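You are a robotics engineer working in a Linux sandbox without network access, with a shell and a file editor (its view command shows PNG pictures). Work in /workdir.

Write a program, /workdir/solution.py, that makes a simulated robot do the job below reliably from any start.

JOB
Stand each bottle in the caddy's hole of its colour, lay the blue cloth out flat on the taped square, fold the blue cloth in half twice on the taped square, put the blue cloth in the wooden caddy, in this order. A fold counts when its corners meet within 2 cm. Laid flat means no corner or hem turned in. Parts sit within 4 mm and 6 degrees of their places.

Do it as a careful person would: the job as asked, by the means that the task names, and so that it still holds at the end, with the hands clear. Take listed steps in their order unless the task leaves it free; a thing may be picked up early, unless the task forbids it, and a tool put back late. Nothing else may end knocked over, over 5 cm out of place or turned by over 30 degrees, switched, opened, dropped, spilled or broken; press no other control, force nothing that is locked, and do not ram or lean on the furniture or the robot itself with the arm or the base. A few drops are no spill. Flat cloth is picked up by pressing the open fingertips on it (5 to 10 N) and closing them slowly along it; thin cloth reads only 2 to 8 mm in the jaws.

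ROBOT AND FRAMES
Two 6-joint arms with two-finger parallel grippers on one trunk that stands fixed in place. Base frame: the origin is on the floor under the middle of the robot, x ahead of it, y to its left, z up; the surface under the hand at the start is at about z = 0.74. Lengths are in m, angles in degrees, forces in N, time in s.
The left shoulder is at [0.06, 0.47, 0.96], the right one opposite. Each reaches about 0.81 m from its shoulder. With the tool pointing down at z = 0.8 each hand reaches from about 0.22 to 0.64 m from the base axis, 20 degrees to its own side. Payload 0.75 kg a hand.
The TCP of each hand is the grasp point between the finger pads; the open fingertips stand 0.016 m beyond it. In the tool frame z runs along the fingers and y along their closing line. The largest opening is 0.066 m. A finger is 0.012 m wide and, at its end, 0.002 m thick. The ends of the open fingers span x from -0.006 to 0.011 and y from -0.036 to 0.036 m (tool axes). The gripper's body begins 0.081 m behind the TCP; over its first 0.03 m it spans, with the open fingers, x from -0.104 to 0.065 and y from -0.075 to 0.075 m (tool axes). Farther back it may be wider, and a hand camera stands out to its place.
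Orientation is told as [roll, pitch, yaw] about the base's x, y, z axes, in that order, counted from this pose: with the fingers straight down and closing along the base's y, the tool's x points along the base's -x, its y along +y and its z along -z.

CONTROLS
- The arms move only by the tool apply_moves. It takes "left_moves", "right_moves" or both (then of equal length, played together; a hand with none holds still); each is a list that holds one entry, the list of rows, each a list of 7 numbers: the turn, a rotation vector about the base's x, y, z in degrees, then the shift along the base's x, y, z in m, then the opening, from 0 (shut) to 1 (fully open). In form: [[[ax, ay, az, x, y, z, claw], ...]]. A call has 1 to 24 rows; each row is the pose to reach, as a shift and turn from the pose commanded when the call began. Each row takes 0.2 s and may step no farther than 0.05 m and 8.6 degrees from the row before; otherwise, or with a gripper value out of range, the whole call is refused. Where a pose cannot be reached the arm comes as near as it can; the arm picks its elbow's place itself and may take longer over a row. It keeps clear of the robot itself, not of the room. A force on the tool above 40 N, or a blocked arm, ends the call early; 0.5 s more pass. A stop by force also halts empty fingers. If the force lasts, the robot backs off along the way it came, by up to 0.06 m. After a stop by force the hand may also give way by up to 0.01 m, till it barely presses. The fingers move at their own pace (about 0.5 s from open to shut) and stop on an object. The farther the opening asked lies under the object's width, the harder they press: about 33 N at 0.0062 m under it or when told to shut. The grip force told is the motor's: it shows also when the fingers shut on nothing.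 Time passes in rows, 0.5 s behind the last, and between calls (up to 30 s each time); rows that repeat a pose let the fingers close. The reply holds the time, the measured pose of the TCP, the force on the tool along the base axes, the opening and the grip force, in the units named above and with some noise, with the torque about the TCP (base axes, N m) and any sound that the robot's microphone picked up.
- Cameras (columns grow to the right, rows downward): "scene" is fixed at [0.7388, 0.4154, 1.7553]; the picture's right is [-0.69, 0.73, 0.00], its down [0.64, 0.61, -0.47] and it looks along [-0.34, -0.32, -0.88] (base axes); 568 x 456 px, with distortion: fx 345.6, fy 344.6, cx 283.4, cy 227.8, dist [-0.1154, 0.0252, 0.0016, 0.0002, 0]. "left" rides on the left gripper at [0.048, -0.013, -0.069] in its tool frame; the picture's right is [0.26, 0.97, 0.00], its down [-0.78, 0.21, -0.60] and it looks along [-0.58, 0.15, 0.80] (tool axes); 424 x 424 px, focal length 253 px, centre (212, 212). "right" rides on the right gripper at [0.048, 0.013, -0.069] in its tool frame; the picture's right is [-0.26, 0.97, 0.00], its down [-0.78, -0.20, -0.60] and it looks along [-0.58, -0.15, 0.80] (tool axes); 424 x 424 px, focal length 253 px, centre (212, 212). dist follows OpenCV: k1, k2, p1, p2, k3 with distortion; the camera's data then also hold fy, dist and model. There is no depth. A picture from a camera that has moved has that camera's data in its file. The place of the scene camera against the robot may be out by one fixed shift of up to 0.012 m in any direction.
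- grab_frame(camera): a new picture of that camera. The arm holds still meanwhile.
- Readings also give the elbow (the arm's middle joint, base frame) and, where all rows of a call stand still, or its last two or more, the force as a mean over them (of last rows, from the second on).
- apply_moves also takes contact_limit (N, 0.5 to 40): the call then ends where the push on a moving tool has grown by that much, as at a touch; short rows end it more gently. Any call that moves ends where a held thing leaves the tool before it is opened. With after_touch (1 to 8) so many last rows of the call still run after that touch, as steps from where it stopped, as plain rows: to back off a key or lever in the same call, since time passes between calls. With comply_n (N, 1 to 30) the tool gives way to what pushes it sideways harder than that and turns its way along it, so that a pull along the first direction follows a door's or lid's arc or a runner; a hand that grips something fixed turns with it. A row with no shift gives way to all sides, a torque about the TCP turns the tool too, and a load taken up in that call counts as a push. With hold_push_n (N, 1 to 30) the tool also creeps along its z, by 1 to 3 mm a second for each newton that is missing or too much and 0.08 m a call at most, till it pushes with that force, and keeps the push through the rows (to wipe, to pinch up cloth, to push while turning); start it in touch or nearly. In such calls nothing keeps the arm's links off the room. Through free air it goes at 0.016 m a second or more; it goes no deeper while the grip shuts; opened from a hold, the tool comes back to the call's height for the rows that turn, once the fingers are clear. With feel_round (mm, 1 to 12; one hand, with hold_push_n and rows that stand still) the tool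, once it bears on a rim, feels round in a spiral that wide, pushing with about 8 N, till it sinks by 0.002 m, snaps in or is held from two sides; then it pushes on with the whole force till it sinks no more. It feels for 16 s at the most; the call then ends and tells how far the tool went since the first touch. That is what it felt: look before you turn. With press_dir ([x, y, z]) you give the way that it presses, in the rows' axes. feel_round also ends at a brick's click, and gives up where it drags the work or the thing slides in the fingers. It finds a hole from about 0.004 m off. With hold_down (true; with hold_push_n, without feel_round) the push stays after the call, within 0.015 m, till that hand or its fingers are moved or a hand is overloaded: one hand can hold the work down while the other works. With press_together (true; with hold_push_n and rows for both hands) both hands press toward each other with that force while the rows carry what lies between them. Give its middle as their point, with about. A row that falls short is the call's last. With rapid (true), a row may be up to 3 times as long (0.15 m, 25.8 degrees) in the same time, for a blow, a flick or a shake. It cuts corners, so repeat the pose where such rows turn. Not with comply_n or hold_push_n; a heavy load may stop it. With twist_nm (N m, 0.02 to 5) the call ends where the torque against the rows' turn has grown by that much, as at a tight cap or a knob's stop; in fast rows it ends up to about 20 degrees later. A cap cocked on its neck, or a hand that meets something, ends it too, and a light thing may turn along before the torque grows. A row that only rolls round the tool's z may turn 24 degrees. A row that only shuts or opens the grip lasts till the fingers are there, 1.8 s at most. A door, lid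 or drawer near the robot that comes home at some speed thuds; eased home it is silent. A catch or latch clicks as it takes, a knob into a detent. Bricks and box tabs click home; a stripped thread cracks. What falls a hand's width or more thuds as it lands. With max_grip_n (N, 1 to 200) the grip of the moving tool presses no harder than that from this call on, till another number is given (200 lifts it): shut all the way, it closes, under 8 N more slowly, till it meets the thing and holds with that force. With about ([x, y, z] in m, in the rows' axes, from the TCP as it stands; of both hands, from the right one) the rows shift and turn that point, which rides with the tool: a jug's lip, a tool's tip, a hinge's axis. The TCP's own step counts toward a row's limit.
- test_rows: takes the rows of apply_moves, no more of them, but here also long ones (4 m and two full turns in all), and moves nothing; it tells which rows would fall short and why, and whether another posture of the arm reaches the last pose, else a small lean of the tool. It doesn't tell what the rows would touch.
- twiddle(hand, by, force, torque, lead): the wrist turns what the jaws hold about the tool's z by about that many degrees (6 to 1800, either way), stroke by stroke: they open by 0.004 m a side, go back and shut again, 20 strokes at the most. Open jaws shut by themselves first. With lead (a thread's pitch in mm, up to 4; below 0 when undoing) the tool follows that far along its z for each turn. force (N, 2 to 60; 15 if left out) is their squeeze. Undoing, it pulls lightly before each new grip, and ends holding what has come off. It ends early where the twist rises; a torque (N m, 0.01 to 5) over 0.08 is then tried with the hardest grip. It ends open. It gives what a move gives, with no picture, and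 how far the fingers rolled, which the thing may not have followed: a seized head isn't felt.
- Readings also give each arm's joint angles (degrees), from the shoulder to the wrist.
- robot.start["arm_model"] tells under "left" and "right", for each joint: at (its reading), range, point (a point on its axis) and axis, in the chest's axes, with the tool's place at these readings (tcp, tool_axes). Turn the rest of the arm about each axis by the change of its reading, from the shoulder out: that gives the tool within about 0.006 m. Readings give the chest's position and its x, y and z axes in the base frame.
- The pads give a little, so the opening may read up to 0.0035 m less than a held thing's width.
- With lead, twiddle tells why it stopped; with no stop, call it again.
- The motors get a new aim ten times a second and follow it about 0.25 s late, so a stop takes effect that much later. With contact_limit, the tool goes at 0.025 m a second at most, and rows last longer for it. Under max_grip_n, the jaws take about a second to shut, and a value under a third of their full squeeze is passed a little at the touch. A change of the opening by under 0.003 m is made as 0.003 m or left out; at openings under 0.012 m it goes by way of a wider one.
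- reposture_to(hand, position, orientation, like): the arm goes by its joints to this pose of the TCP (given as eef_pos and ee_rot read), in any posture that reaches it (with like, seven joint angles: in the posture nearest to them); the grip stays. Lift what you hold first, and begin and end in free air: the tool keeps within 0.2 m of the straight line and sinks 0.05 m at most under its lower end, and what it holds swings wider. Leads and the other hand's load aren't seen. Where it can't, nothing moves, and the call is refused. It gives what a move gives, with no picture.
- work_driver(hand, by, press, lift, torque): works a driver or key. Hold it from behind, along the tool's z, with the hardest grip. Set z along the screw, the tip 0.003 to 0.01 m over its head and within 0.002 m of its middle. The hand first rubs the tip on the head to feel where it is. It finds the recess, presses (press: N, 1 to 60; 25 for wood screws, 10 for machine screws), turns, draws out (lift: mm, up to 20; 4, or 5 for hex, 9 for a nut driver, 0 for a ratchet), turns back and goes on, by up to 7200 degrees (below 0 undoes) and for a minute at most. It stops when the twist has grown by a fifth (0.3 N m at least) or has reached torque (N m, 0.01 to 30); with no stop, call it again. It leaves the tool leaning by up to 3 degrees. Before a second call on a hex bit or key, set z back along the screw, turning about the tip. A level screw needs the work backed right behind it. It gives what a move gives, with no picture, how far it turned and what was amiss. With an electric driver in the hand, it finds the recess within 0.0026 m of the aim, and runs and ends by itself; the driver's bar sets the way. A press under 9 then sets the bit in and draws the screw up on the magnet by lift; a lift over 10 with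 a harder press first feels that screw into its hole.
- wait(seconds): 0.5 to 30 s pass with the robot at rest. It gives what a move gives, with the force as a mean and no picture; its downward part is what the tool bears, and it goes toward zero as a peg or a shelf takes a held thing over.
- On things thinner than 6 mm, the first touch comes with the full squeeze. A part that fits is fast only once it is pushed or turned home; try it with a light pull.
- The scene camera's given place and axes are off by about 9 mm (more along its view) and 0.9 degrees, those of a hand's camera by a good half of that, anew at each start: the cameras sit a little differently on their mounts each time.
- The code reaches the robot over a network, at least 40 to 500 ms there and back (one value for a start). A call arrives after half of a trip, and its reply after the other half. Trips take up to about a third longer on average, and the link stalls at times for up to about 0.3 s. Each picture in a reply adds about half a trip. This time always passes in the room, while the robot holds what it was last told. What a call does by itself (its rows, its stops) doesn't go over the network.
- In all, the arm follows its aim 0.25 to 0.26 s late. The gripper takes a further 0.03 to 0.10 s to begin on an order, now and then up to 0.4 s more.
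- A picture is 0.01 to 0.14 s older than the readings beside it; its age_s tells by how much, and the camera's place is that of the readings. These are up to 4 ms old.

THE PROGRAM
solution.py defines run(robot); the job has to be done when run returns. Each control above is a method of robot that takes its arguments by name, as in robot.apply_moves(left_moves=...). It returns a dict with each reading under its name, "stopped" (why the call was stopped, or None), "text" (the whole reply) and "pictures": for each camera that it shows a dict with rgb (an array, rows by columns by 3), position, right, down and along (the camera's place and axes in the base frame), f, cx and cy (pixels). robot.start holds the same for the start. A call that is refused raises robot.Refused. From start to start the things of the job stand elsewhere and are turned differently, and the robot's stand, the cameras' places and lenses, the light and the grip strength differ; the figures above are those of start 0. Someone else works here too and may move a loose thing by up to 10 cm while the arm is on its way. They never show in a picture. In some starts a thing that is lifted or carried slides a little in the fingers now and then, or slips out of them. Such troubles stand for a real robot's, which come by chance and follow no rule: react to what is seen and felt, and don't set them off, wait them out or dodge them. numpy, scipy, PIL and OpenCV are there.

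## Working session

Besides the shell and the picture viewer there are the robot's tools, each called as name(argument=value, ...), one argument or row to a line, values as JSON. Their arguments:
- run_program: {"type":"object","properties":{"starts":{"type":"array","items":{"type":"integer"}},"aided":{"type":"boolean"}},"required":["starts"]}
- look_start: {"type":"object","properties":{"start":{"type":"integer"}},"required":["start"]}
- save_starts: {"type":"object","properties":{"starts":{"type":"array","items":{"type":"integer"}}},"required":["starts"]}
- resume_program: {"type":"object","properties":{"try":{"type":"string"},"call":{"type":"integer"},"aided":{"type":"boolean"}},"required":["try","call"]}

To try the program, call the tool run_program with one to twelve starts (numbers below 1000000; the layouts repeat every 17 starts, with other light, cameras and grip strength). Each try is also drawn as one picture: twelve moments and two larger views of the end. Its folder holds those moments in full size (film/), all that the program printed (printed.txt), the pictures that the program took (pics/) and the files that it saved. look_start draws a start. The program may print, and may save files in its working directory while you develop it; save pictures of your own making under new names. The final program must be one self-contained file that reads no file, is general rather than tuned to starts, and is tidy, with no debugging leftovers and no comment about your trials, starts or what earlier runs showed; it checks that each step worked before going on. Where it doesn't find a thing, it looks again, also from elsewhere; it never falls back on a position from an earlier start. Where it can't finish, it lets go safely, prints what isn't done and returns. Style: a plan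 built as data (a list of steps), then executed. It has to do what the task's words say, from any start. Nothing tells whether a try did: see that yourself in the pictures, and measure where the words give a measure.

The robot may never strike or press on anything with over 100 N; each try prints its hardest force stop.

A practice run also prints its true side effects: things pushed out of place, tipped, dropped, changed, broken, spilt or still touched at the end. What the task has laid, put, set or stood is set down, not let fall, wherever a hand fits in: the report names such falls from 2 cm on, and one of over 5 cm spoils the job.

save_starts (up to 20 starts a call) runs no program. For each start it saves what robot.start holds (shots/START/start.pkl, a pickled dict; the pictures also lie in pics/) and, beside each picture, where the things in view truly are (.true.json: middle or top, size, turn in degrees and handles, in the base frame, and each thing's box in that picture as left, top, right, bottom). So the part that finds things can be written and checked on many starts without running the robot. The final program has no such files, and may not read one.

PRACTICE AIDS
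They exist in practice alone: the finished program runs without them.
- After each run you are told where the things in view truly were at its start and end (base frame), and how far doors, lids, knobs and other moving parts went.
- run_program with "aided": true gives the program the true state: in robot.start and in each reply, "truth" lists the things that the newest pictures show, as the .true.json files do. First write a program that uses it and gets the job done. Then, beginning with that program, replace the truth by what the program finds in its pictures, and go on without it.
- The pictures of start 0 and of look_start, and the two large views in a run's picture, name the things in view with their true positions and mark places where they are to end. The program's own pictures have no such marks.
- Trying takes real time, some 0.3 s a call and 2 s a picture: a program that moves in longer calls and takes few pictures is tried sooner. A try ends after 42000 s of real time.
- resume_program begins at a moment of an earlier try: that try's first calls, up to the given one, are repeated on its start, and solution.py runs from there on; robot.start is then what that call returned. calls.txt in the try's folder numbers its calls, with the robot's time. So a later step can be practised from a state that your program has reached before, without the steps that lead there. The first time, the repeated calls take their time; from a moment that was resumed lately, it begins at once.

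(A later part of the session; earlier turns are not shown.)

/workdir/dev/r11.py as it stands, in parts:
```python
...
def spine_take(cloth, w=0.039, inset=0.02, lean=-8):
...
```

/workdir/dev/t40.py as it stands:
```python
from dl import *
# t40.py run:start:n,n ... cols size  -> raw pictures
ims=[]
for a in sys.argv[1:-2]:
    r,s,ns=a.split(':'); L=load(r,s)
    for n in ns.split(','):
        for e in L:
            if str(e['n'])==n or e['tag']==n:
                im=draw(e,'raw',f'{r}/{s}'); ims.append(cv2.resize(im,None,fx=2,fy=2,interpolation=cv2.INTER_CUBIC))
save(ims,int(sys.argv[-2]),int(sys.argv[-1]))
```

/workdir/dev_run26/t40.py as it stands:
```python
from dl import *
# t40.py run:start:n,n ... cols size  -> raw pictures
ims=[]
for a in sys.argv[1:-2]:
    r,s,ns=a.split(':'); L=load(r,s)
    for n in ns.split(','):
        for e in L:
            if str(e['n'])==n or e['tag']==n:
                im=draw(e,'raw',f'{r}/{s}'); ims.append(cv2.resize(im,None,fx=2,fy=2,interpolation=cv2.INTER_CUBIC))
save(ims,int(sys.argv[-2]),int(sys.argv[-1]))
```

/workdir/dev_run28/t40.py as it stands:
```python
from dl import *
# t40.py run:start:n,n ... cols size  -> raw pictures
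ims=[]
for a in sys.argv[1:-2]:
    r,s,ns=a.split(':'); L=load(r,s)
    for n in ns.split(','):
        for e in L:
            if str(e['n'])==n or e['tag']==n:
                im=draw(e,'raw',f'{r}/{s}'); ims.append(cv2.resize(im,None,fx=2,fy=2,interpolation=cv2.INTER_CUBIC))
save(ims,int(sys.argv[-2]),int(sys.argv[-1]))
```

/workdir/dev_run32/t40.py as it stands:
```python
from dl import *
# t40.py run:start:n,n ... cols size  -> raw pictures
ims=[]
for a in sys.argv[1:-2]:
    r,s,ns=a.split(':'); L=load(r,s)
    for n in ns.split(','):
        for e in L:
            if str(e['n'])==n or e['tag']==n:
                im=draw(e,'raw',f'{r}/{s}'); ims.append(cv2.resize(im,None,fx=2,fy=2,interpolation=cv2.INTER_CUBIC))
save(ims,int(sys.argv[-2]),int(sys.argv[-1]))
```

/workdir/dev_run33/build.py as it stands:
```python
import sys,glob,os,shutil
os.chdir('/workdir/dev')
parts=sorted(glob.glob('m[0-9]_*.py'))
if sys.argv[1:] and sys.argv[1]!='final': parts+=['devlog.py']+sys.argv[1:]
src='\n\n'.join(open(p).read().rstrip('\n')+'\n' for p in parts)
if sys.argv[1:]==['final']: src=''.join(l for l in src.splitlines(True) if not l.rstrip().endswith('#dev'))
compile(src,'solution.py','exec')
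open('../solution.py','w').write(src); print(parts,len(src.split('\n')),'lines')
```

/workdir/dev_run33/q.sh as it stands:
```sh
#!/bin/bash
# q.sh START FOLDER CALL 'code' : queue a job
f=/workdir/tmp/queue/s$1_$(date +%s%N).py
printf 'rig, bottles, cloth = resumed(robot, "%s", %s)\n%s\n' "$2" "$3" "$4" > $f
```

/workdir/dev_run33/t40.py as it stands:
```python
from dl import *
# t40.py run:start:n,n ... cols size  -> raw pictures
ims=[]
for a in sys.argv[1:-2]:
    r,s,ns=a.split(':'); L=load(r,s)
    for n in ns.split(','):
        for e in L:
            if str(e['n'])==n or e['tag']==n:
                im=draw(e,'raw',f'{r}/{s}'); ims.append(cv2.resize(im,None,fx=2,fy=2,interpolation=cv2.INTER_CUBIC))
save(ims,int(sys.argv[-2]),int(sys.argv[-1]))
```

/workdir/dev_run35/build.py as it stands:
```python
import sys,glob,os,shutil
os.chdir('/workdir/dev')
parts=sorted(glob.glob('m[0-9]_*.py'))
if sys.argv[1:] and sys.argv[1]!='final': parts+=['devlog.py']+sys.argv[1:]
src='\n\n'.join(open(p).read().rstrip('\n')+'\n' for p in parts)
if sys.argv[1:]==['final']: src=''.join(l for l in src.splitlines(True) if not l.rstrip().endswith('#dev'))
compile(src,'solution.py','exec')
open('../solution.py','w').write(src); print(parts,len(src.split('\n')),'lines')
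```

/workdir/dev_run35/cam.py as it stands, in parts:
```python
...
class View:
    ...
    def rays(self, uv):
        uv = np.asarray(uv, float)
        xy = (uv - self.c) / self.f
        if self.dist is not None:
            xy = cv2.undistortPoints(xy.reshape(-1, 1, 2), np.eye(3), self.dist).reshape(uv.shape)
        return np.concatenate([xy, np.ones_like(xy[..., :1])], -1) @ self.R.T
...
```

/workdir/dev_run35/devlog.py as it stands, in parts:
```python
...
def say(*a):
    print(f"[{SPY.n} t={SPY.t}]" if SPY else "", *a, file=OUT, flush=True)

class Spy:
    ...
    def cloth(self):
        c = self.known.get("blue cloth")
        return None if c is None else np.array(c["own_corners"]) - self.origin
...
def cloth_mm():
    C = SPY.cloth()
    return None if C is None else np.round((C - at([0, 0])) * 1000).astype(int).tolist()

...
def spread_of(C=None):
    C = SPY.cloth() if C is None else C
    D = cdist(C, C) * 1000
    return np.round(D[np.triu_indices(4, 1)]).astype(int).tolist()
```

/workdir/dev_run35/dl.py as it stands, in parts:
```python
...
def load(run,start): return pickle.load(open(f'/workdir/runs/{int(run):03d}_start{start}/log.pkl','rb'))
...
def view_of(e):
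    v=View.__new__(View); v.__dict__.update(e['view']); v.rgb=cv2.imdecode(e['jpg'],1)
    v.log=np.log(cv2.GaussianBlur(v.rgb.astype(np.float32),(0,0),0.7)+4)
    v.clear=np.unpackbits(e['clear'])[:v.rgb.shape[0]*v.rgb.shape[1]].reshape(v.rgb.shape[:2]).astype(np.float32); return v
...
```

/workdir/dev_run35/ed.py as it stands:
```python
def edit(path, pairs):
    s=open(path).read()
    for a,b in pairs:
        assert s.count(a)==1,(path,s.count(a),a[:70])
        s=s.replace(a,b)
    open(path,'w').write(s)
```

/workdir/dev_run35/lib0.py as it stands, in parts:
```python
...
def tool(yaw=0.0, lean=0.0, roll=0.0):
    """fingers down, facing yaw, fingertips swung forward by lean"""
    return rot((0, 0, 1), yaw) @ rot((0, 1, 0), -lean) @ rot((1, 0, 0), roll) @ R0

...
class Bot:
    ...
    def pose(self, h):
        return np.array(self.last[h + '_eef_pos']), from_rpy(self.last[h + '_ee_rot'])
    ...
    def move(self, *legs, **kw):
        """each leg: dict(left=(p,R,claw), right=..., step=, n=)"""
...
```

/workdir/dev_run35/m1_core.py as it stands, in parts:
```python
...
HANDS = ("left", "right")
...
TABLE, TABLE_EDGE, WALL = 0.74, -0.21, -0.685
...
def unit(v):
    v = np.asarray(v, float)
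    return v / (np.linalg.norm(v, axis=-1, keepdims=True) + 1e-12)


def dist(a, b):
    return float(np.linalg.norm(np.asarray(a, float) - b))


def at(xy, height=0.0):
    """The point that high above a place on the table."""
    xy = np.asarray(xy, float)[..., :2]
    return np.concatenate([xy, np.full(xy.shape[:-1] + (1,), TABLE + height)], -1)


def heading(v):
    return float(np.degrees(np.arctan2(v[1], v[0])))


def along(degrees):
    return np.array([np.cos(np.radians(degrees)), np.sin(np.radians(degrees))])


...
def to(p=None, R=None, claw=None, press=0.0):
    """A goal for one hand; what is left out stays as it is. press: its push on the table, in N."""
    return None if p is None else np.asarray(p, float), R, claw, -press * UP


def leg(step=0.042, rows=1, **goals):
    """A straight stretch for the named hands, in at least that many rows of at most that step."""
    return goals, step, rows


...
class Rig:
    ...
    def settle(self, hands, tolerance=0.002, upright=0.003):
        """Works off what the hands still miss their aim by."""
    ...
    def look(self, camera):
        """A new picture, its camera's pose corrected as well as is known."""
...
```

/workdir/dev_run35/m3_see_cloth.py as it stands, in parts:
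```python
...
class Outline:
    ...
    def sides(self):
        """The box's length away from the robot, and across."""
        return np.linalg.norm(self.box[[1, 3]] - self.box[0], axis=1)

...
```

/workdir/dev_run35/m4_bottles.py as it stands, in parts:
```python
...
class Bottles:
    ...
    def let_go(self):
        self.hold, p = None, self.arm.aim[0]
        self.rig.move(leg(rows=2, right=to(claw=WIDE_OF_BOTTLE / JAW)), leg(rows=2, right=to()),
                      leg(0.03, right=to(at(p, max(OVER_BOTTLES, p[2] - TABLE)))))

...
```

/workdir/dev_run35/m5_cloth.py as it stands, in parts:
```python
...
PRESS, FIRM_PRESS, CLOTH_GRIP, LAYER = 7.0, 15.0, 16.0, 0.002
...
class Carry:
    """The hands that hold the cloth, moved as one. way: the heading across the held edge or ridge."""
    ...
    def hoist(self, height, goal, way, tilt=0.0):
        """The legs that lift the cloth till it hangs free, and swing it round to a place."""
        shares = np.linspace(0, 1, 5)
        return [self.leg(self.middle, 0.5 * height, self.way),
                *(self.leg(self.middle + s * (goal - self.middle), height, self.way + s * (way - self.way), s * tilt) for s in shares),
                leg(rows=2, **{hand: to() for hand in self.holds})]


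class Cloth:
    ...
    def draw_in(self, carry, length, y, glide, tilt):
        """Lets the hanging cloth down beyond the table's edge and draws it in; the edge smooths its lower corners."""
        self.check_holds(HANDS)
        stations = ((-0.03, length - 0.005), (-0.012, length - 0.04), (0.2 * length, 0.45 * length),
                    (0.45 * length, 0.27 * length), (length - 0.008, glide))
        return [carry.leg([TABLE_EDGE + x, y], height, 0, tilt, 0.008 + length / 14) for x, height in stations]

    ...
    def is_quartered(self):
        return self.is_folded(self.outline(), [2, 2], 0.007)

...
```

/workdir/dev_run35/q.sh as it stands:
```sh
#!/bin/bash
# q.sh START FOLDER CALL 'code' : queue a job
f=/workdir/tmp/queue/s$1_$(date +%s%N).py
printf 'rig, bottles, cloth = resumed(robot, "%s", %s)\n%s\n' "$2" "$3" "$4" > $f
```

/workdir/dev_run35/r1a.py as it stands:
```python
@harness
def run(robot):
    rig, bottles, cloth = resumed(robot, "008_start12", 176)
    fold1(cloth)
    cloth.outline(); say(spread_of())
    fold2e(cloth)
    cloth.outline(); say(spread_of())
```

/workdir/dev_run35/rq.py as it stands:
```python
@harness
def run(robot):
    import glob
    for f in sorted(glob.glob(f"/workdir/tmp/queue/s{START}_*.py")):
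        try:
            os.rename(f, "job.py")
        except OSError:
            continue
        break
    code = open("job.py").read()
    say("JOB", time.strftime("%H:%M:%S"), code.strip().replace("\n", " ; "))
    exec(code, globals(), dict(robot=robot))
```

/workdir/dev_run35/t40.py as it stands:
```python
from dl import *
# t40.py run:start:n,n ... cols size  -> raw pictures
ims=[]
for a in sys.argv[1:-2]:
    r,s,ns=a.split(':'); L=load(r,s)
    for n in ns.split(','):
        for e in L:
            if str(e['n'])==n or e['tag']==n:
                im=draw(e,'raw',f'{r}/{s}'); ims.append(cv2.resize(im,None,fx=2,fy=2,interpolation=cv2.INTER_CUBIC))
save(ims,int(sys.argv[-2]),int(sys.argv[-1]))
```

View /workdir/tmp/sheet.png

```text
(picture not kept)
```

```bash
cd /workdir/dev; cat > t81.py <<'E'
from dl import *
L=load('037','66')
way=along(-22); a=along(68)
pts={'l45':dict(apex=(725-500,213),fl=(690-500,180),fr=(770-500,199)),'l70':dict(apex=(1258-1000,255),l=(1222-1000,225),r=(1295-1000,225),inl=(1222-1000,200),inr=(1272-1000,222)),'l100':dict(apex=(250,828-500),l=(222,800-500),r=(271,790-500),inapex=(222,793-500))}
for e in L:
    if e['tag'] in pts:
        v=view_of(e); P=e['hands']['right'][0]
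        print(e['tag'],'pinch',np.round((P-at([0,0]))*1000))
        for k,px in pts[e['tag']].items():
            ray=unit(v.rays(np.array(px)*424/500))
            for d in (0.095,0.102,0.108):
                t=((P[:2]-d*way-v.p[:2])@way)/(ray[:2]@way); X=v.p+t*ray
                print('  ',k,d,'side',round((X-P)[:2]@a*1000),'z',round((X[2]-TABLE)*1000),'r',round(dist(X,P)*1000),end=';')
            print()
E
python3 t81.py
```

```text
l45 pinch [-14. -38.  45.]
   apex 0.095 side 2 z 25 r 97;   apex 0.102 side 2 z 30 r 103;   apex 0.108 side 1 z 33 r 109;
   fl 0.095 side -16 z 11 r 102;   fl 0.102 side -16 z 17 r 107;   fl 0.108 side -15 z 21 r 112;
   fr 0.095 side 23 z 12 r 103;   fr 0.102 side 21 z 17 r 108;   fr 0.108 side 19 z 22 r 112;
l70 pinch [-15. -38.  69.]
   apex 0.095 side 14 z 48 r 98;   apex 0.102 side 12 z 51 r 104;   apex 0.108 side 11 z 54 r 110;
   l 0.095 side -3 z 37 r 100;   l 0.102 side -4 z 41 r 106;   l 0.108 side -4 z 44 r 111;
   r 0.095 side 30 z 29 r 107;   r 0.102 side 27 z 33 r 111;   r 0.108 side 25 z 37 r 115;
   inl 0.095 side -5 z 24 r 105;   inl 0.102 side -6 z 29 r 110;   inl 0.108 side -6 z 33 r 114;
   inr 0.095 side 19 z 30 r 104;   inr 0.102 side 17 z 34 r 109;   inr 0.108 side 15 z 38 r 113;
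l100 pinch [-14. -37. 100.]
   apex 0.095 side 16 z 78 r 99;   apex 0.102 side 14 z 79 r 105;   apex 0.108 side 13 z 80 r 111;
   l 0.095 side 3 z 69 r 100;   l 0.102 side 3 z 71 r 106;   l 0.108 side 2 z 72 r 112;
   r 0.095 side 23 z 61 r 105;   r 0.102 side 21 z 63 r 110;   r 0.108 side 19 z 66 r 115;
   inapex 0.095 side 3 z 66 r 101;   inapex 0.102 side 2 z 68 r 107;   inapex 0.108 side 2 z 70 r 112;
```

```bash
cd /workdir/dev; cat >> r11.py <<'E'

def tent_fold(cloth, h=0.052, hl=0.018, d=0.088, lean=32, rows=4, **k):
    hems, fold, way, outline, right = spine_take(cloth, **k)
    rig, arm = cloth.rig, cloth.arms["left"]
    place, R = right.arm.pose()[0][:2] - d * way, tool(heading(way), lean)
    cloth.move(leg(0.015, right=to(at(right.arm.aim[0], h)), left=to(at(place - 0.015 * way, h + 0.03), R)))
    cloth.move(leg(0.015, left=to(at(place, hl))), leg(left=to()))
    rig.settle(["left"], 0.003, 0.004)
    rig.look("left", "open"); say("OPEN", cloth_mm(), spread_of(), right.arm.opening, np.round((arm.pose()[0] - arm.aim[0]) * 1000, 1), arm.force)
    cloth.move(leg(rows=rows, left=to(claw=0.3)), free=False, max_grip_n=200)
    rig.look("left", "half"); say("HALF", cloth_mm(), spread_of())
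    cloth.move(leg(left=to(claw=0.0)), leg(rows=2, left=to()), free=False, max_grip_n=CLOTH_GRIP)
    rig.look("left", "shut"); say("SHUT", cloth_mm(), spread_of(), arm.opening, arm.grip)
    cloth.move(leg(0.015, left=to(at(arm.aim[0], h))))
    length, carry = (outline.sides.max() - right.opening) / 2, Carry(cloth.arms.values(), heading(-way) - 90, 0.004)
    cloth.move(*carry.hoist(length + 0.03, np.array([TABLE_EDGE - 0.033, 0.0]), 0, 25))
    rig.look("left", "hang"); say("HANG", cloth_mm(), spread_of(), arm.opening, right.arm.opening)
    cloth.move(*cloth.draw_in(carry, length, 0.0, 0.022, 25), carry.leg([-0.006, 0], 0.022, 0, 25, 0.018),
               carry.leg([0, 0], 0.011, 0, 25, 0.008), free=False)
    cloth.let_go(HANDS)
    say("QUARTERED", cloth.is_quartered(), spread_of())
E
./q.sh 66 034_start66 115 'tent_fold(cloth)'; python3 build.py r11.py rq.py
```

```text
['m1_core.py', 'm2_see_bottles.py', 'm3_see_cloth.py', 'm4_bottles.py', 'm5_cloth.py', 'm6_plan.py', 'devlog.py', 'r11.py', 'rq.py'] 2320 lines
```

resume_program(
  try="034_start66",
  call=115,
  aided=true,
)

```text
start 66: the program ran to its end; ended at 240 s after 29 calls; force stops 0; side effects: none; picture: runs/038_start66/film.png
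truly, at the start (base frame, m): white squeeze bottle middle [0.272, -0.4, 0.794], turned -113.0 degrees; violet squeeze bottle middle [0.293, -0.238, 0.794], turned -23.0 degrees; teal squeeze bottle middle [0.356, -0.541, 0.794], turned 86.0 degrees; black squeeze bottle middle [0.291, -0.303, 0.794], turned 178.0 degrees; blue cloth middle [0.6, 0.326, 0.761], its own corners [[0.62, 0.335, 0.741], [0.66, 0.24, 0.766], [0.644, 0.33, 0.785], [0.509, 0.393, 0.741]], 25% lying open; taped square top [0.432, 0.0, 0.74], turned -90.0 degrees; wooden caddy top [0.475, -0.35, 0.745], turned -90.0 degrees; wooden caddy middle [0.447, -0.35, 0.756], turned -90.0 degrees; yellow t-shirt middle [0.367, 0.338, 0.762], its own corners (two of the hem, then the upper outer ends) [[0.344, 0.389, 0.743], [0.373, 0.334, 0.742], [0.305, 0.306, 0.741], [0.482, 0.382, 0.741]], the middle of its top edge [0.402, 0.293, 0.742], 22% lying open
truly, at the end (base frame, m): white squeeze bottle middle [0.272, -0.4, 0.794], turned -113.0 degrees; violet squeeze bottle middle [0.293, -0.238, 0.794], turned -23.0 degrees; teal squeeze bottle middle [0.356, -0.541, 0.794], turned 86.0 degrees; black squeeze bottle middle [0.291, -0.303, 0.794], turned 178.0 degrees; blue cloth middle [0.383, -0.007, 0.75], its own corners [[0.299, 0.046, 0.741], [0.303, 0.022, 0.741], [0.373, 0.049, 0.741], [0.315, 0.052, 0.743]], 27% lying open; taped square top [0.432, 0.0, 0.74], turned -90.0 degrees; wooden caddy top [0.475, -0.35, 0.745], turned -90.0 degrees; yellow t-shirt middle [0.367, 0.338, 0.762], its own corners (two of the hem, then the upper outer ends) [[0.344, 0.389, 0.743], [0.373, 0.334, 0.742], [0.305, 0.306, 0.741], [0.482, 0.382, 0.741]], the middle of its top edge [0.402, 0.293, 0.742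], 22% lying open; wooden caddy middle [0.447, -0.35, 0.756], turned -90.0 degrees
```

```bash
cd /workdir/dev; d=$(ls -d ../runs/*_start66 | tail -1); echo $d; cut -c1-200 $d/out.txt | tail -22; r=$(basename $d | cut -c1-3); python3 t40.py $r:66:open,half,shut,hang,surveyl 3 500
```

```text
../runs/038_start66
[0 t=189.3] JOB 21:47:34 rig, bottles, cloth = resumed(robot, "034_start66", 115) ; tent_fold(cloth)
[4 t=191.7] SURVEY open 0.53 [[-162, -128, 1], [-62, 128, 1], [-60, 123, 19], [-162, -128, 4]] area 0.49 [[129, 277], -22, [8, 7, 4, 5]]
[4 t=191.7] SPINE [-0.113  0.002] [ 0.006 -0.046] -22 True [[-162, -128, 1], [-62, 128, 1], [-60, 123, 19], [-162, -128, 4]]
[7 t=198.8]    edge shift right [-0.002]
[8 t=200.7]       settle {'right': [-1.3, 0.5, 1.0]}
[10 t=202.8] press {'right': 7.0} {'right': ([1.0, 0.0, 11.7], np.float64(0.0025))}
[12 t=206.3]    shut right lean -8 op 1.8 grip 14.7 off [1.5 1.  2.5] slid [0.1 1.1] F 11.7 11.0
[15 t=210.7]       settle {'left': [0.5, -0.5, 0.6]}
[16 t=210.7] OPEN [[-122, -132, 1], [-44, 116, 1], [-44, 108, 17], [-120, -130, 4]] [260, 253, 4, 18, 257, 250] 0.0018 [ 0.5 -0.5  0.6] [-2.5  4.7  3.5]
[18 t=217.6] HALF [[-118, -130, 1], [-43, 115, 1], [-44, 105, 17], [-116, -126, 4]] [256, 247, 5, 19, 252, 242]
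[20 t=219.3] SHUT [[-119, -123, 1], [-52, 108, 1], [-53, 98, 17], [-117, -119, 4]] [241, 231, 5, 19, 236, 227] 0.0032 15.2
[23 t=224.9] HANG [[-248, 45, 24], [-245, 39, 24], [-231, 51, 45], [-256, 53, 48]] [7, 28, 27, 28, 30, 25] 0.0032 0.0016
[24 t=230.6]    set [[-131, 47, 1], [-128, 23, 1], [-58, 48, 2], [-113, 54, 3]] [24, 73, 19, 74, 34, 55] tilt [[-21.0, -32.0], [-21.0, 12.0]]
[29 t=240.0] SURVEY open 0.27 [[-133, 46, 1], [-129, 22, 1], [-59, 49, 1], [-117, 52, 3]] area 0.25 [[153, 127], 3, [14, 24, 13, 8]]
[29 t=240.0]    excess [2, 2] [-1.2 16.5] fill 0.887 gaps [14. 24. 13.  8.]
[29 t=240.0] QUARTERED False [24, 74, 17, 75, 32, 58]
[29 t=240.0] real seconds 937
```

View /workdir/tmp/sheet.png

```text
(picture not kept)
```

```bash
cd /workdir/runs; python3 - <<'E'
import glob,re,collections
T=collections.defaultdict(list)
for f in sorted(glob.glob('02[68]_start*/out.txt')+glob.glob('03[345]_start*/out.txt')):
    cur=None
    for l in open(f):
        if 'FOLD 2' in l:
            m=re.search(r'ridge \(([\d.]+), ([\d.]+)\)',l); fo=re.search(r'force ([\d.]+)',l)
            cur=(f[:3],m.groups() if m else l.split('FOLD 2')[1][-40:].strip()[:0],fo and fo.group(1)); sh=None
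        elif cur and 'edge shift right' in l: sh=l.split('[')[-1].strip(' ]\n')
        elif cur and 'shut right' in l:
            T[cur].append(re.search(r'op ([\d.]+)',l).group(1)); cur=None
        elif 'SURVEY' in l: cur=None
for k in sorted(T,key=str): print(k,' '.join(T[k]))
E
grep -n "FOLD 2" 028_start*/out.txt | head -3 | cut -c1-200
```

```text
('026', '', None) 2.5 2.2 2.2 2.3 4.1 6.4 2.5 2.1 3.0 2.6 3.4 6.1 3.7 2.3 2.1 1.9 2.1 2.2
('028', '', None) 0.0 0.0 0.0 0.0 4.7 0.0 0.0 2.3 3.4 0.7 2.0 3.3 4.5 2.1 2.1 4.9 3.9
('033', ('0.013', '0.039'), '13.0') 0.0 2.8 2.8 2.7 2.1
('033', ('0.013', '0.039'), '16.0') 3.6 3.8 8.9
('033', ('0.013', '0.039'), '19.0') 4.3 0.0 1.6
('033', ('0.02', '0.039'), '13.0') 5.5 2.0 0.0 4.8 2.3 10.0 2.2 1.6 1.6
('033', ('0.02', '0.039'), '16.0') 0.5 2.4 1.6 1.9 1.6
('033', ('0.02', '0.039'), '19.0') 2.9 2.1 2.0 2.0 0.0 2.8 2.6
('033', ('0.02', '0.054'), '13.0') 3.7 10.2 4.3 3.4
('033', ('0.02', '0.054'), '16.0') 4.5 4.3 3.6
('033', ('0.02', '0.054'), '19.0') 4.8 3.9
('033', ('0.028', '0.046'), '13.0') 11.3 5.9
('033', ('0.028', '0.046'), '16.0') 10.0 2.3 1.8 6.6
('033', ('0.028', '0.046'), '19.0') 11.0
('034', ('0.02', '0.054'), '13.0') 4.2 2.6 3.1 9.7
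('034', ('0.02', '0.054'), '7.0') 3.6 3.9
('034', ('0.02', '0.062'), '7.0') 4.2
('035', ('0.02', '0.058'), '7.0') 3.9 7.5 10.5 11.0 6.0 4.1 3.9 1.8 3.5 4.4 3.8 4.1 2.9
('035', ('0.02', '0.062'), '7.0') 3.9 4.8 5.0 3.9 4.3 3.5 4.1 4.1 4.1 3.8 10.8 9.7 8.9 5.0 4.0 4.3 3.2 4.2 4.1 4.1 3.9 4.2 4.2 3.8
('035', ('0.02', '0.066'), '7.0') 3.9 4.2 12.6 11.4 4.7 3.2 3.9 4.1 4.3 3.2 4.4 6.1 3.4 4.2 3.4 4.0 10.9 4.2 3.9 3.4 3.9 3.2
028_start36/out.txt:228:[336 t=512.7] FOLD 2 [-0.113  0.002] [ 0.005 -0.047] -23 14
028_start36/out.txt:240:[353 t=550.2] FOLD 2 [-0.118  0.006] [ 0.005 -0.037] -19 20
028_start36/out.txt:252:[371 t=579.1] FOLD 2 [-0.119  0.007] [ 0.003 -0.033] -18 20
```

```bash
cd /workdir/dev; grep -n "^def \|\"\"\"" r1.py r1a.py r2.py r3.py r4.py r5.py r6.py r7.py r10.py | cut -c1-190; grep -h "JOB" ../runs/0[012]*/out.txt | sed 's/.*resumed(robot, //' | cut -c1-170 | head -60
```

```text
r1.py:1:def ridge(self, hand, place, way, width, senses=(1, -1), layers=1, leans=(0, 8, 16, 24, 32, -8, -16)):
r1.py:10:def tilted(R, way, degrees):
r1.py:13:def lay_down(self, pinches, way, end, length, floor=0.0, tilt=28, drag=0.03, via=None, gap=0.014, taut=0.004):
r1.py:14:    """end: where the middle of the grips ends"""
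r1.py:33:def fold1(self, width=0.034, inset=0.02, end=(-0.13, 0.015)):
r1.py:45:def fold2(self, width=0.04, share=0.5):
r1.py:56:def sweep(self, hand, edge, outward, bite, sense, lean, thick=0.0028, margin=0.007, most=14, follow=1.0):
r1.py:84:def fold2e(self, bite=0.026, share=0.55, lean=24, hand="left", tilt=0, short=0.004, **more):
r1a.py:2:def run(robot):
r2.py:1:def ptest(self, hand, where, bite=0.024, margin=0.008, thick=0.0015, force=7.0, follow=1.0, rows=7, lean=16, share=0.55, bias=0.0, back=True, film=False):
r2.py:2:    """where: 'L' or 'R' side of the halved cloth of 009"""
r3.py:1:def ridge_take(self, pinches, force=7.0, lift=0.028):
r3.py:22:def fold1n(self, width=0.038, inset=0.02, theta=30, centre=(-0.03, 0.03), sign=1, tilt=20, run=0.19, gap=0.014):
r3.py:50:def loop_take(self, hand, edge, outward, sense, lean, bite=0.038, margin=0.008, thick=0.0021, force=7.0, rows=8, floor=0.0014):
r3.py:76:def long_box(o):
r3.py:77:    """near-right hem corner, near-right spine end, far-left spine end, far-left hem corner (spine toward far right)"""
r3.py:84:def fold2n(self, share=0.5, lean=16, tilt=0, short=0.004, wipe=0.045, wipe_h=0.007, wipe_press=0.0, watch=True, **more):
r4.py:1:def hang_and_lay(self, p, L, way, end, tilt=25, run=0.19, floor=0.0, gap=0.016, lean=None, hold_at=None):
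r4.py:19:def twostep(self, w1=0.056, d1=0.02, w2=0.046, d2=0.068, lift1=0.02, open1=0.022, spine=-1, hand="right"):
r5.py:1:def threestep(self, w1=0.056, d1=0.02, w2=0.056, d2=0.108, w3=0.034, d3=0.064, open1=0.016, spine=-1, hand="right", **more):
r5.py:20:def lay_pair(self, pinches, L, way, end, tilt=20, run=0.19, gap=0.014, taut=0.004, floor=0.008, watch=True):
r5.py:39:def plain_ridge(self, hand, place, yaw, lean, width, layers=1):
r5.py:45:def fold1t(self, width=0.038, inset=0.02, theta=60, centre=(-0.015, 0.02), leans=(0, 24), **more):
r5.py:57:def fold2t(self, w1=0.05, d1=0.018, w2=0.05, d2=0.02, leans=(32, -24), lift1=0.012, end=(-0.06, 0.0), sign=-1, **more):
r5.py:71:def along_mm(a, b, c):
r5.py:75:def air_take(self, p, height, lift, steps=0):
r5.py:92:def fold2u(self, pre=(), w1=0.062, d1=0.035, w2=0.04, d2=0.014, leans=(32, -28), lift1=0.03, force=7.0, h2=0.005, end=(-0.06, 0.0), sign=-1, steps=0, lay=True, **more):
r5.py:117:def fold2s(self, w1=0.04, d1=0.02, w2=0.04, d2=0.022, leans=(30, -22), force=7.0, end=(-0.06, 0.0), sign=-1, lay=True, **more):
r6.py:1:def shift_both(self, d, dz=0.0, step=0.015):
r6.py:5:def holding(rig):
r6.py:9:def closeup(self, hand, place, yaw, tag="close", lean=35, back=0.035, h=0.022):
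r6.py:15:def dab(self, hand, place, yaw, lean=10, claw=0.05, force=7):
r6.py:23:def probe(rig, hand, p, R):
r7.py:1:def draw_in(self, pinches, L, end, line_end=90, y0=0.0, tilt=25, gap=0.014, taut=0.004, floor=0.008, back=-0.243):
r7.py:24:def fold1e(self, width=0.038, inset=0.02, theta=38, centre=(-0.032, -0.012), leans=(16, 16), **more):
r7.py:35:def fold2w(self, w1=0.04, d1=0.022, w2=0.04, d2=0.02, leans=(30, -22), force=7.0, end=(0.0, 0.0), **more):
r10.py:1:def grip_state(rig, tag):
r10.py:5:def ridge_pair(cloth, leans=(16, 16)):
r10.py:13:def closure_test(rig, cloth, schemes):
"008_start12", 176) ; fold2e(cloth); cloth.outline(); say(spread_of())
"008_start12", 176) ; fold2e(cloth, bite=0.018, tilt=35); cloth.outline(); say(spread_of())
"008_start12", 176) ; ptest(cloth,"left","L",thick=0.0015,force=10); ptest(cloth,"right","R",thick=0.0,force=10,back=False)
"008_start12", 176) ; ptest(cloth,"left","L",bite=0.034,thick=0.0018,force=10); ptest(cloth,"right","R",bite=0.016,thick=0.0012,force=10,back=False)
"008_start12", 176) ; ptest(cloth,"left","L",bite=0.028,thick=0.0016,force=8,film=True,rows=6); ptest(cloth,"right","R",bite=0.038,thick=0.002,force=8,back=False,film=Tru
"008_start12", 176) ; fold1n(cloth); cloth.outline(); say(spread_of()); fold2n(cloth); cloth.outline(); say(spread_of())
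"008_start12", 176) ; twostep(cloth); cloth.outline(); say(spread_of())
"008_start12", 176) ; threestep(cloth); cloth.outline(); say(spread_of())
"008_start12", 176) ; fold1t(cloth, run=0.16); cloth.outline(); say(spread_of()); fold2t(cloth, floor=0.011); cloth.outline(); say(spread_of())
"008_start12", 176) ; fold2u(cloth, steps=1, lay=False)
"008_start12", 176) ; fold2s(cloth)
"008_start12", 176) ; holding(rig); shift_both(cloth, [-0.03,0], 0.004); shift_both(cloth, [-0.03,0]); shift_both(cloth, [0,0.04]); shift_both(cloth, [-0.02,0.04])
"008_start12", 176) ; rig.move(leg(left=resting("left"))) ; C3=np.array([0.104,-0.147]) ; closeup(cloth,"right",C3,90); closeup(cloth,"right",C3,45) ; dab(cloth,"right",C
"008_start12", 176) ; rig.move(leg(left=to(at([-0.1,0.12],0.14),tool(-90,16)),right=resting("right"))) ; import re ; for y,lean in ((0.118,16),(0.045,30)): ;   for tilt i
"008_start12", 176) ; fold1e(cloth); fold2w(cloth); cloth.outline(); say(spread_of())
"026_start32", 293) ; closure_test(rig, cloth, [ ;  [([32,26,19,13,7,0,0,0], {})], ;  [([32,26,19,13], {}), ([0,0], {})], ;  [([0,0], {})], ;  [([32,26,19,13,7,0,0,0], di
```

```bash
cd /workdir/dev; python3 t72.py 033 2>&1 | tail -30 | cut -c1-200; python3 t72.py 035 | tail -20 | cut -c1-200; sed -n 1,60p r2.py
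```

```text
033:53 302  ['7.6']
     hover  x [13 -4 -6 -2] y [11 -3 -6 -2] z [1 1 2 5] 25/25
     up     x [12 -4 -5 -2] y [13 -4 -7 -2] z [1 1 2 5] 26/26
     hangr  x [14 -5 -7 -2] y [10 -3 -5 -2] z [1 1 2 5] 25/25
     end    x [ 8 -4 -5  1] y [10 -3 -5 -1] z [ 6  6  9 11] 19/20
033:55 243  ['7.7']
     hover  x [ 4 -1 -1 -2] y [ 1 -5  5 -1] z [1 2 3 5] 10/10
     up     x [ 3 -1 -2 -1] y [ 4 -4  2 -2] z [1 2 3 5] 8/9
     hangr  x [ 4 -2  0 -2] y [ 3 -4  3 -3] z [1 2 3 4] 9/9
     end    x [ 3 -2 -1 -1] y [ 5 -1  1 -4] z [ 6  7  8 10] 9/10
033:55 516  ['4.1']
     hover  x [ 36 -12 -15  -8] y [17 -4 -3 -9] z [ 1  1  2 17] 54/54
     up     x [ 38 -13 -16  -7] y [14 -3 -2 -8] z [ 1  1  3 18] 56/56
     hangr  x [ 54 -14 -20 -20] y [-4  1  4 -2] z [10  1  3 17] 73/73
     end    x [ 25 -10 -12  -3] y [ 7  0  1 -7] z [ 6  6  9 24] 37/37
033:56 439  ['10.8']
     hover  x [ 4  1 -5  0] y [ 4  4 -2 -8] z [ 1  2  6 24] 12/26
     up     x [  2  -1 -10   9] y [  8   8  -2 -12] z [ 1  1  8 21] 22/30
     hangr  x [ 4  0 -9  6] y [  6   7  -2 -12] z [ 1  1  8 16] 19/24
     end    x [ 4  0 -6  2] y [  6   7  -2 -12] z [ 6  6 11 31] 19/31
033:59 401  ['8.8']
     hover  x [-1 -3 -3  8] y [  4   0   4 -10] z [ 1  1  8 21] 17/26
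     up     x [-1 -4 -5  9] y [  7   3   4 -14] z [ 1  1  7 20] 23/30
     hangr  x [-1 -3 -5 10] y [  6   2   3 -12] z [ 1  1  7 19] 21/27
     end    x [-2 -3 -5 11] y [  9   4   1 -13] z [ 6  7 13 25] 25/31
033:61 341  ['4.6']
     hover  x [17 -7 -5 -4] y [-9  2  4  3] z [2 1 2 6] 26/26
     up     x [ 13 -10  -8   6] y [-10   2   4   2] z [ 2  1  2 10] 25/25
     hangr  x [ 12 -10  -9   7] y [-13   1   3   8] z [3 1 2 6] 26/26
     end    x [  7 -10  -8  12] y [-13   4   1   8] z [ 8  7  9 13] 24/24
035:82 636  ['9.5']
     hover  x [ 6 -1 -1 -4] y [ 2  0 -2  0] z [ 1  3  4 17] 10/18
     up     x [ 5 -2  0 -2] y [ 2  0 -2  0] z [ 1  3  5 17] 7/17
     hangr  x [ 5 -2 -1 -1] y [-1 -1 -1  3] z [1 2 4 9] 7/10
     end    x [ 0 -4  0  2] y [ 0  0 -2  2] z [ 6  8  9 21] 6/15
035:83 865  ['6.2']
     hover  x [ 10 -10 -10  11] y [  8 -11  -4   6] z [1 4 5 8] 27/27
     up     x [  9 -12 -12  14] y [  8 -10  -4   5] z [1 4 4 9] 30/30
     hangr  x [  9 -12 -12  14] y [  9 -11  -4   6] z [1 4 4 9] 30/30
     end    x [  6 -10 -10  15] y [  8 -10  -5   6] z [ 6 11 11 14] 29/29
035:85 451  ['4.2']
     hover  x [ 1 -5 -4  9] y [-2 -6  0  7] z [ 1  4  6 10] 19/20
     up     x [ 0 -6 -5 11] y [-1 -4  2  2] z [ 1  4  5 11] 18/19
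     hangr  x [ 1 -6 -6 12] y [-1 -3  3  0] z [1 2 5 9] 18/19
     end    x [ 0 -6 -7 13] y [ 0 -2  2 -1] z [ 6  9 10 17] 20/21
035:87 752  ['12.6']
     hover  x [ 4  2 -2 -4] y [ 3  1 -3 -1] z [1 4 4 9] 8/11
     up     x [ 3  1 -2 -2] y [ 4  1 -3 -1] z [1 5 5 9] 8/10
     hangr  x [-1 -4 -6 11] y [ 0 -2 -7  8] z [1 2 3 4] 22/22
     end    x [-3 -6 -7 15] y [ -1  -3 -10  15] z [ 6 12 13  7] 33/33
def ptest(self, hand, where, bite=0.024, margin=0.008, thick=0.0015, force=7.0, follow=1.0, rows=7, lean=16, share=0.55, bias=0.0, back=True, film=False):
    """where: 'L' or 'R' side of the halved cloth of 009"""
    rig, arm = self.rig, self.arms[hand]
    E = dict(L=(np.array([0.0161, 0.1388]), along(87)), R=(np.array([0.002, -0.1374]), along(267)))
    edge, outward = E[where]
    C = SPY.cloth()
    ids = [1, 2] if where == "L" else [0, 3]
    sense = 1 if where == "L" else -1
    p = Pinch(arm, edge, outward, bite, sense, lean, 2)
    p.opening = bite + margin
    R = lambda w: tilted(tool(p.yaw, lean), outward, min(12, np.degrees(np.arctan2(thick, max(w, 0.008)))))
    p.R = R(p.opening)
    say("PTEST", where, dict(bite=bite, margin=margin, thick=thick, force=force, follow=follow, rows=rows, lean=lean, bias=bias))
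    rig.move(leg(**{hand: to(at(p.place, 0.07), p.R, 1.0), OTHER[hand]: resting(OTHER[hand])}), leg(**{hand: to()}))
    self.aim_anew(p)
    goal = lambda h: {hand: to(at(p.place, 0.0014 + h), p.R, p.opening / JAW)}
    rig.move(leg(0.03, **goal(0.025)), leg(0.01, **goal(0.012)))
    rig.settle([hand], 0.002)
    rig.move(leg(0.006, **goal(0.0)), free=False)
    push = rig.press([hand], force)[hand]
    p.start = arm.pose()[0][:2]
    rig.look(hand, "down"); say("   down", np.round((p.start - p.place) * 1000, 1), arm.force, cloth_mm())
    def goal(w):
        g = to(at(p.place - follow * outward * (p.opening - w) / 2, 0.0014), R(w), w / JAW, push)
        return {hand: (*g[:3], g[3] - bias * np.r_[outward, 0])}
    legs = [leg(**goal(w)) for w in np.linspace(p.opening, 0, rows + 1)[1:]]
    if film:
        for one in legs[:-1]:
            with suppress(Stopped):
                rig.move(one, free=False, max_grip_n=200)
            rig.look(hand, "film"); say("   film", arm.opening, round((arm.pose()[0][:2] - p.start) @ outward * 1000, 1), round((arm.pose()[0][2] - TABLE) * 1000, 1), arm.force)
        legs = legs[-1:]
    for legs in (legs, legs[-1:], legs[-1:]):
        with suppress(Stopped):
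            rig.move(*legs, leg(rows=2, **{hand: to(press=push)}), free=False, max_grip_n=200)
            break
    p.grip = arm.pose()[0][:2]
    rig.look(hand, "shut"); say("   shut slid out", round((p.grip - p.start) @ outward * 1000, 1), "F", arm.force, arm.opening, cloth_mm())
    rig.move(leg(0.02, **{hand: to(at(p.grip - 0.01 * outward, 0.03), tool(p.yaw, lean))}), leg(0.03, **{hand: to(at(p.grip - 0.04 * outward, 0.09))}))
    rig.look(hand, "up"); C = SPY.cloth()
    say("   RESULT op", round(arm.opening * 1000, 1), "z", np.round((C[ids, 2] - TABLE) * 1000), "dist", np.round(np.linalg.norm(C[ids] - arm.pose()[0], axis=1) * 1000))
    if back:
        rig.move(leg(0.03, **{hand: to(at(p.grip, 0.015))}), leg(rows=2, **{hand: to(claw=0.4)}), leg(**{hand: to(at(p.grip, 0.1))}))
    return p
```

```bash
cd /workdir/dev; python3 - <<'E'
from ed import edit
edit('r11.py',[("    cloth.move(*cloth.draw_in(carry, length, 0.0, 0.022, 25), carry.leg([-0.006","    if not lay:\n        return\n    cloth.move(*cloth.draw_in(carry, length, 0.0, 0.022, 25), carry.leg([-0.006"),
("lean=32, rows=4, **k","lean=32, rows=4, lay=True, **k"),
('''    rig.look("left", "half"); say("HALF", cloth_mm(), spread_of())\n''','')])
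E
./q.sh 66 034_start66 115 'tent_fold(cloth, h=0.06, hl=0.025, d=0.096, w=0.052, inset=0.009, lay=False)'; python3 build.py r11.py rq.py
```

```text
['m1_core.py', 'm2_see_bottles.py', 'm3_see_cloth.py', 'm4_bottles.py', 'm5_cloth.py', 'm6_plan.py', 'devlog.py', 'r11.py', 'rq.py'] 2321 lines
```

resume_program(
  try="034_start66",
  call=115,
  aided=true,
)

```text
start 66: the program ran to its end; ended at 221 s after 22 calls; force stops 0; side effects: kit towel is still touched; picture: runs/039_start66/film.png
truly, at the start (base frame, m): white squeeze bottle middle [0.272, -0.4, 0.794], turned -113.0 degrees; violet squeeze bottle middle [0.293, -0.238, 0.794], turned -23.0 degrees; teal squeeze bottle middle [0.356, -0.541, 0.794], turned 86.0 degrees; black squeeze bottle middle [0.291, -0.303, 0.794], turned 178.0 degrees; blue cloth middle [0.6, 0.326, 0.761], its own corners [[0.62, 0.335, 0.741], [0.66, 0.24, 0.766], [0.644, 0.33, 0.785], [0.509, 0.393, 0.741]], 25% lying open; taped square top [0.432, 0.0, 0.74], turned -90.0 degrees; wooden caddy top [0.475, -0.35, 0.745], turned -90.0 degrees; wooden caddy middle [0.447, -0.35, 0.756], turned -90.0 degrees; yellow t-shirt middle [0.367, 0.338, 0.762], its own corners (two of the hem, then the upper outer ends) [[0.344, 0.389, 0.743], [0.373, 0.334, 0.742], [0.305, 0.306, 0.741], [0.482, 0.382, 0.741]], the middle of its top edge [0.402, 0.293, 0.742], 22% lying open
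truly, at the end (base frame, m): white squeeze bottle middle [0.272, -0.4, 0.794], turned -113.0 degrees; violet squeeze bottle middle [0.293, -0.238, 0.794], turned -23.0 degrees; teal squeeze bottle middle [0.356, -0.541, 0.794], turned 86.0 degrees; black squeeze bottle middle [0.291, -0.303, 0.794], turned 178.0 degrees; blue cloth middle [0.191, 0.001, 0.837], its own corners [[0.193, 0.059, 0.773], [0.195, 0.056, 0.774], [0.209, 0.065, 0.781], [0.185, 0.059, 0.785]], 8% lying open; taped square top [0.432, 0.0, 0.74], turned -90.0 degrees; wooden caddy top [0.475, -0.35, 0.745], turned -90.0 degrees; yellow t-shirt middle [0.367, 0.338, 0.762], its own corners (two of the hem, then the upper outer ends) [[0.344, 0.389, 0.743], [0.373, 0.334, 0.742], [0.305, 0.306, 0.741], [0.482, 0.382, 0.741]], the middle of its top edge [0.402, 0.293, 0.742], 22% lying open; wooden caddy middle [0.447, -0.35, 0.756], turned -90.0 degrees
```

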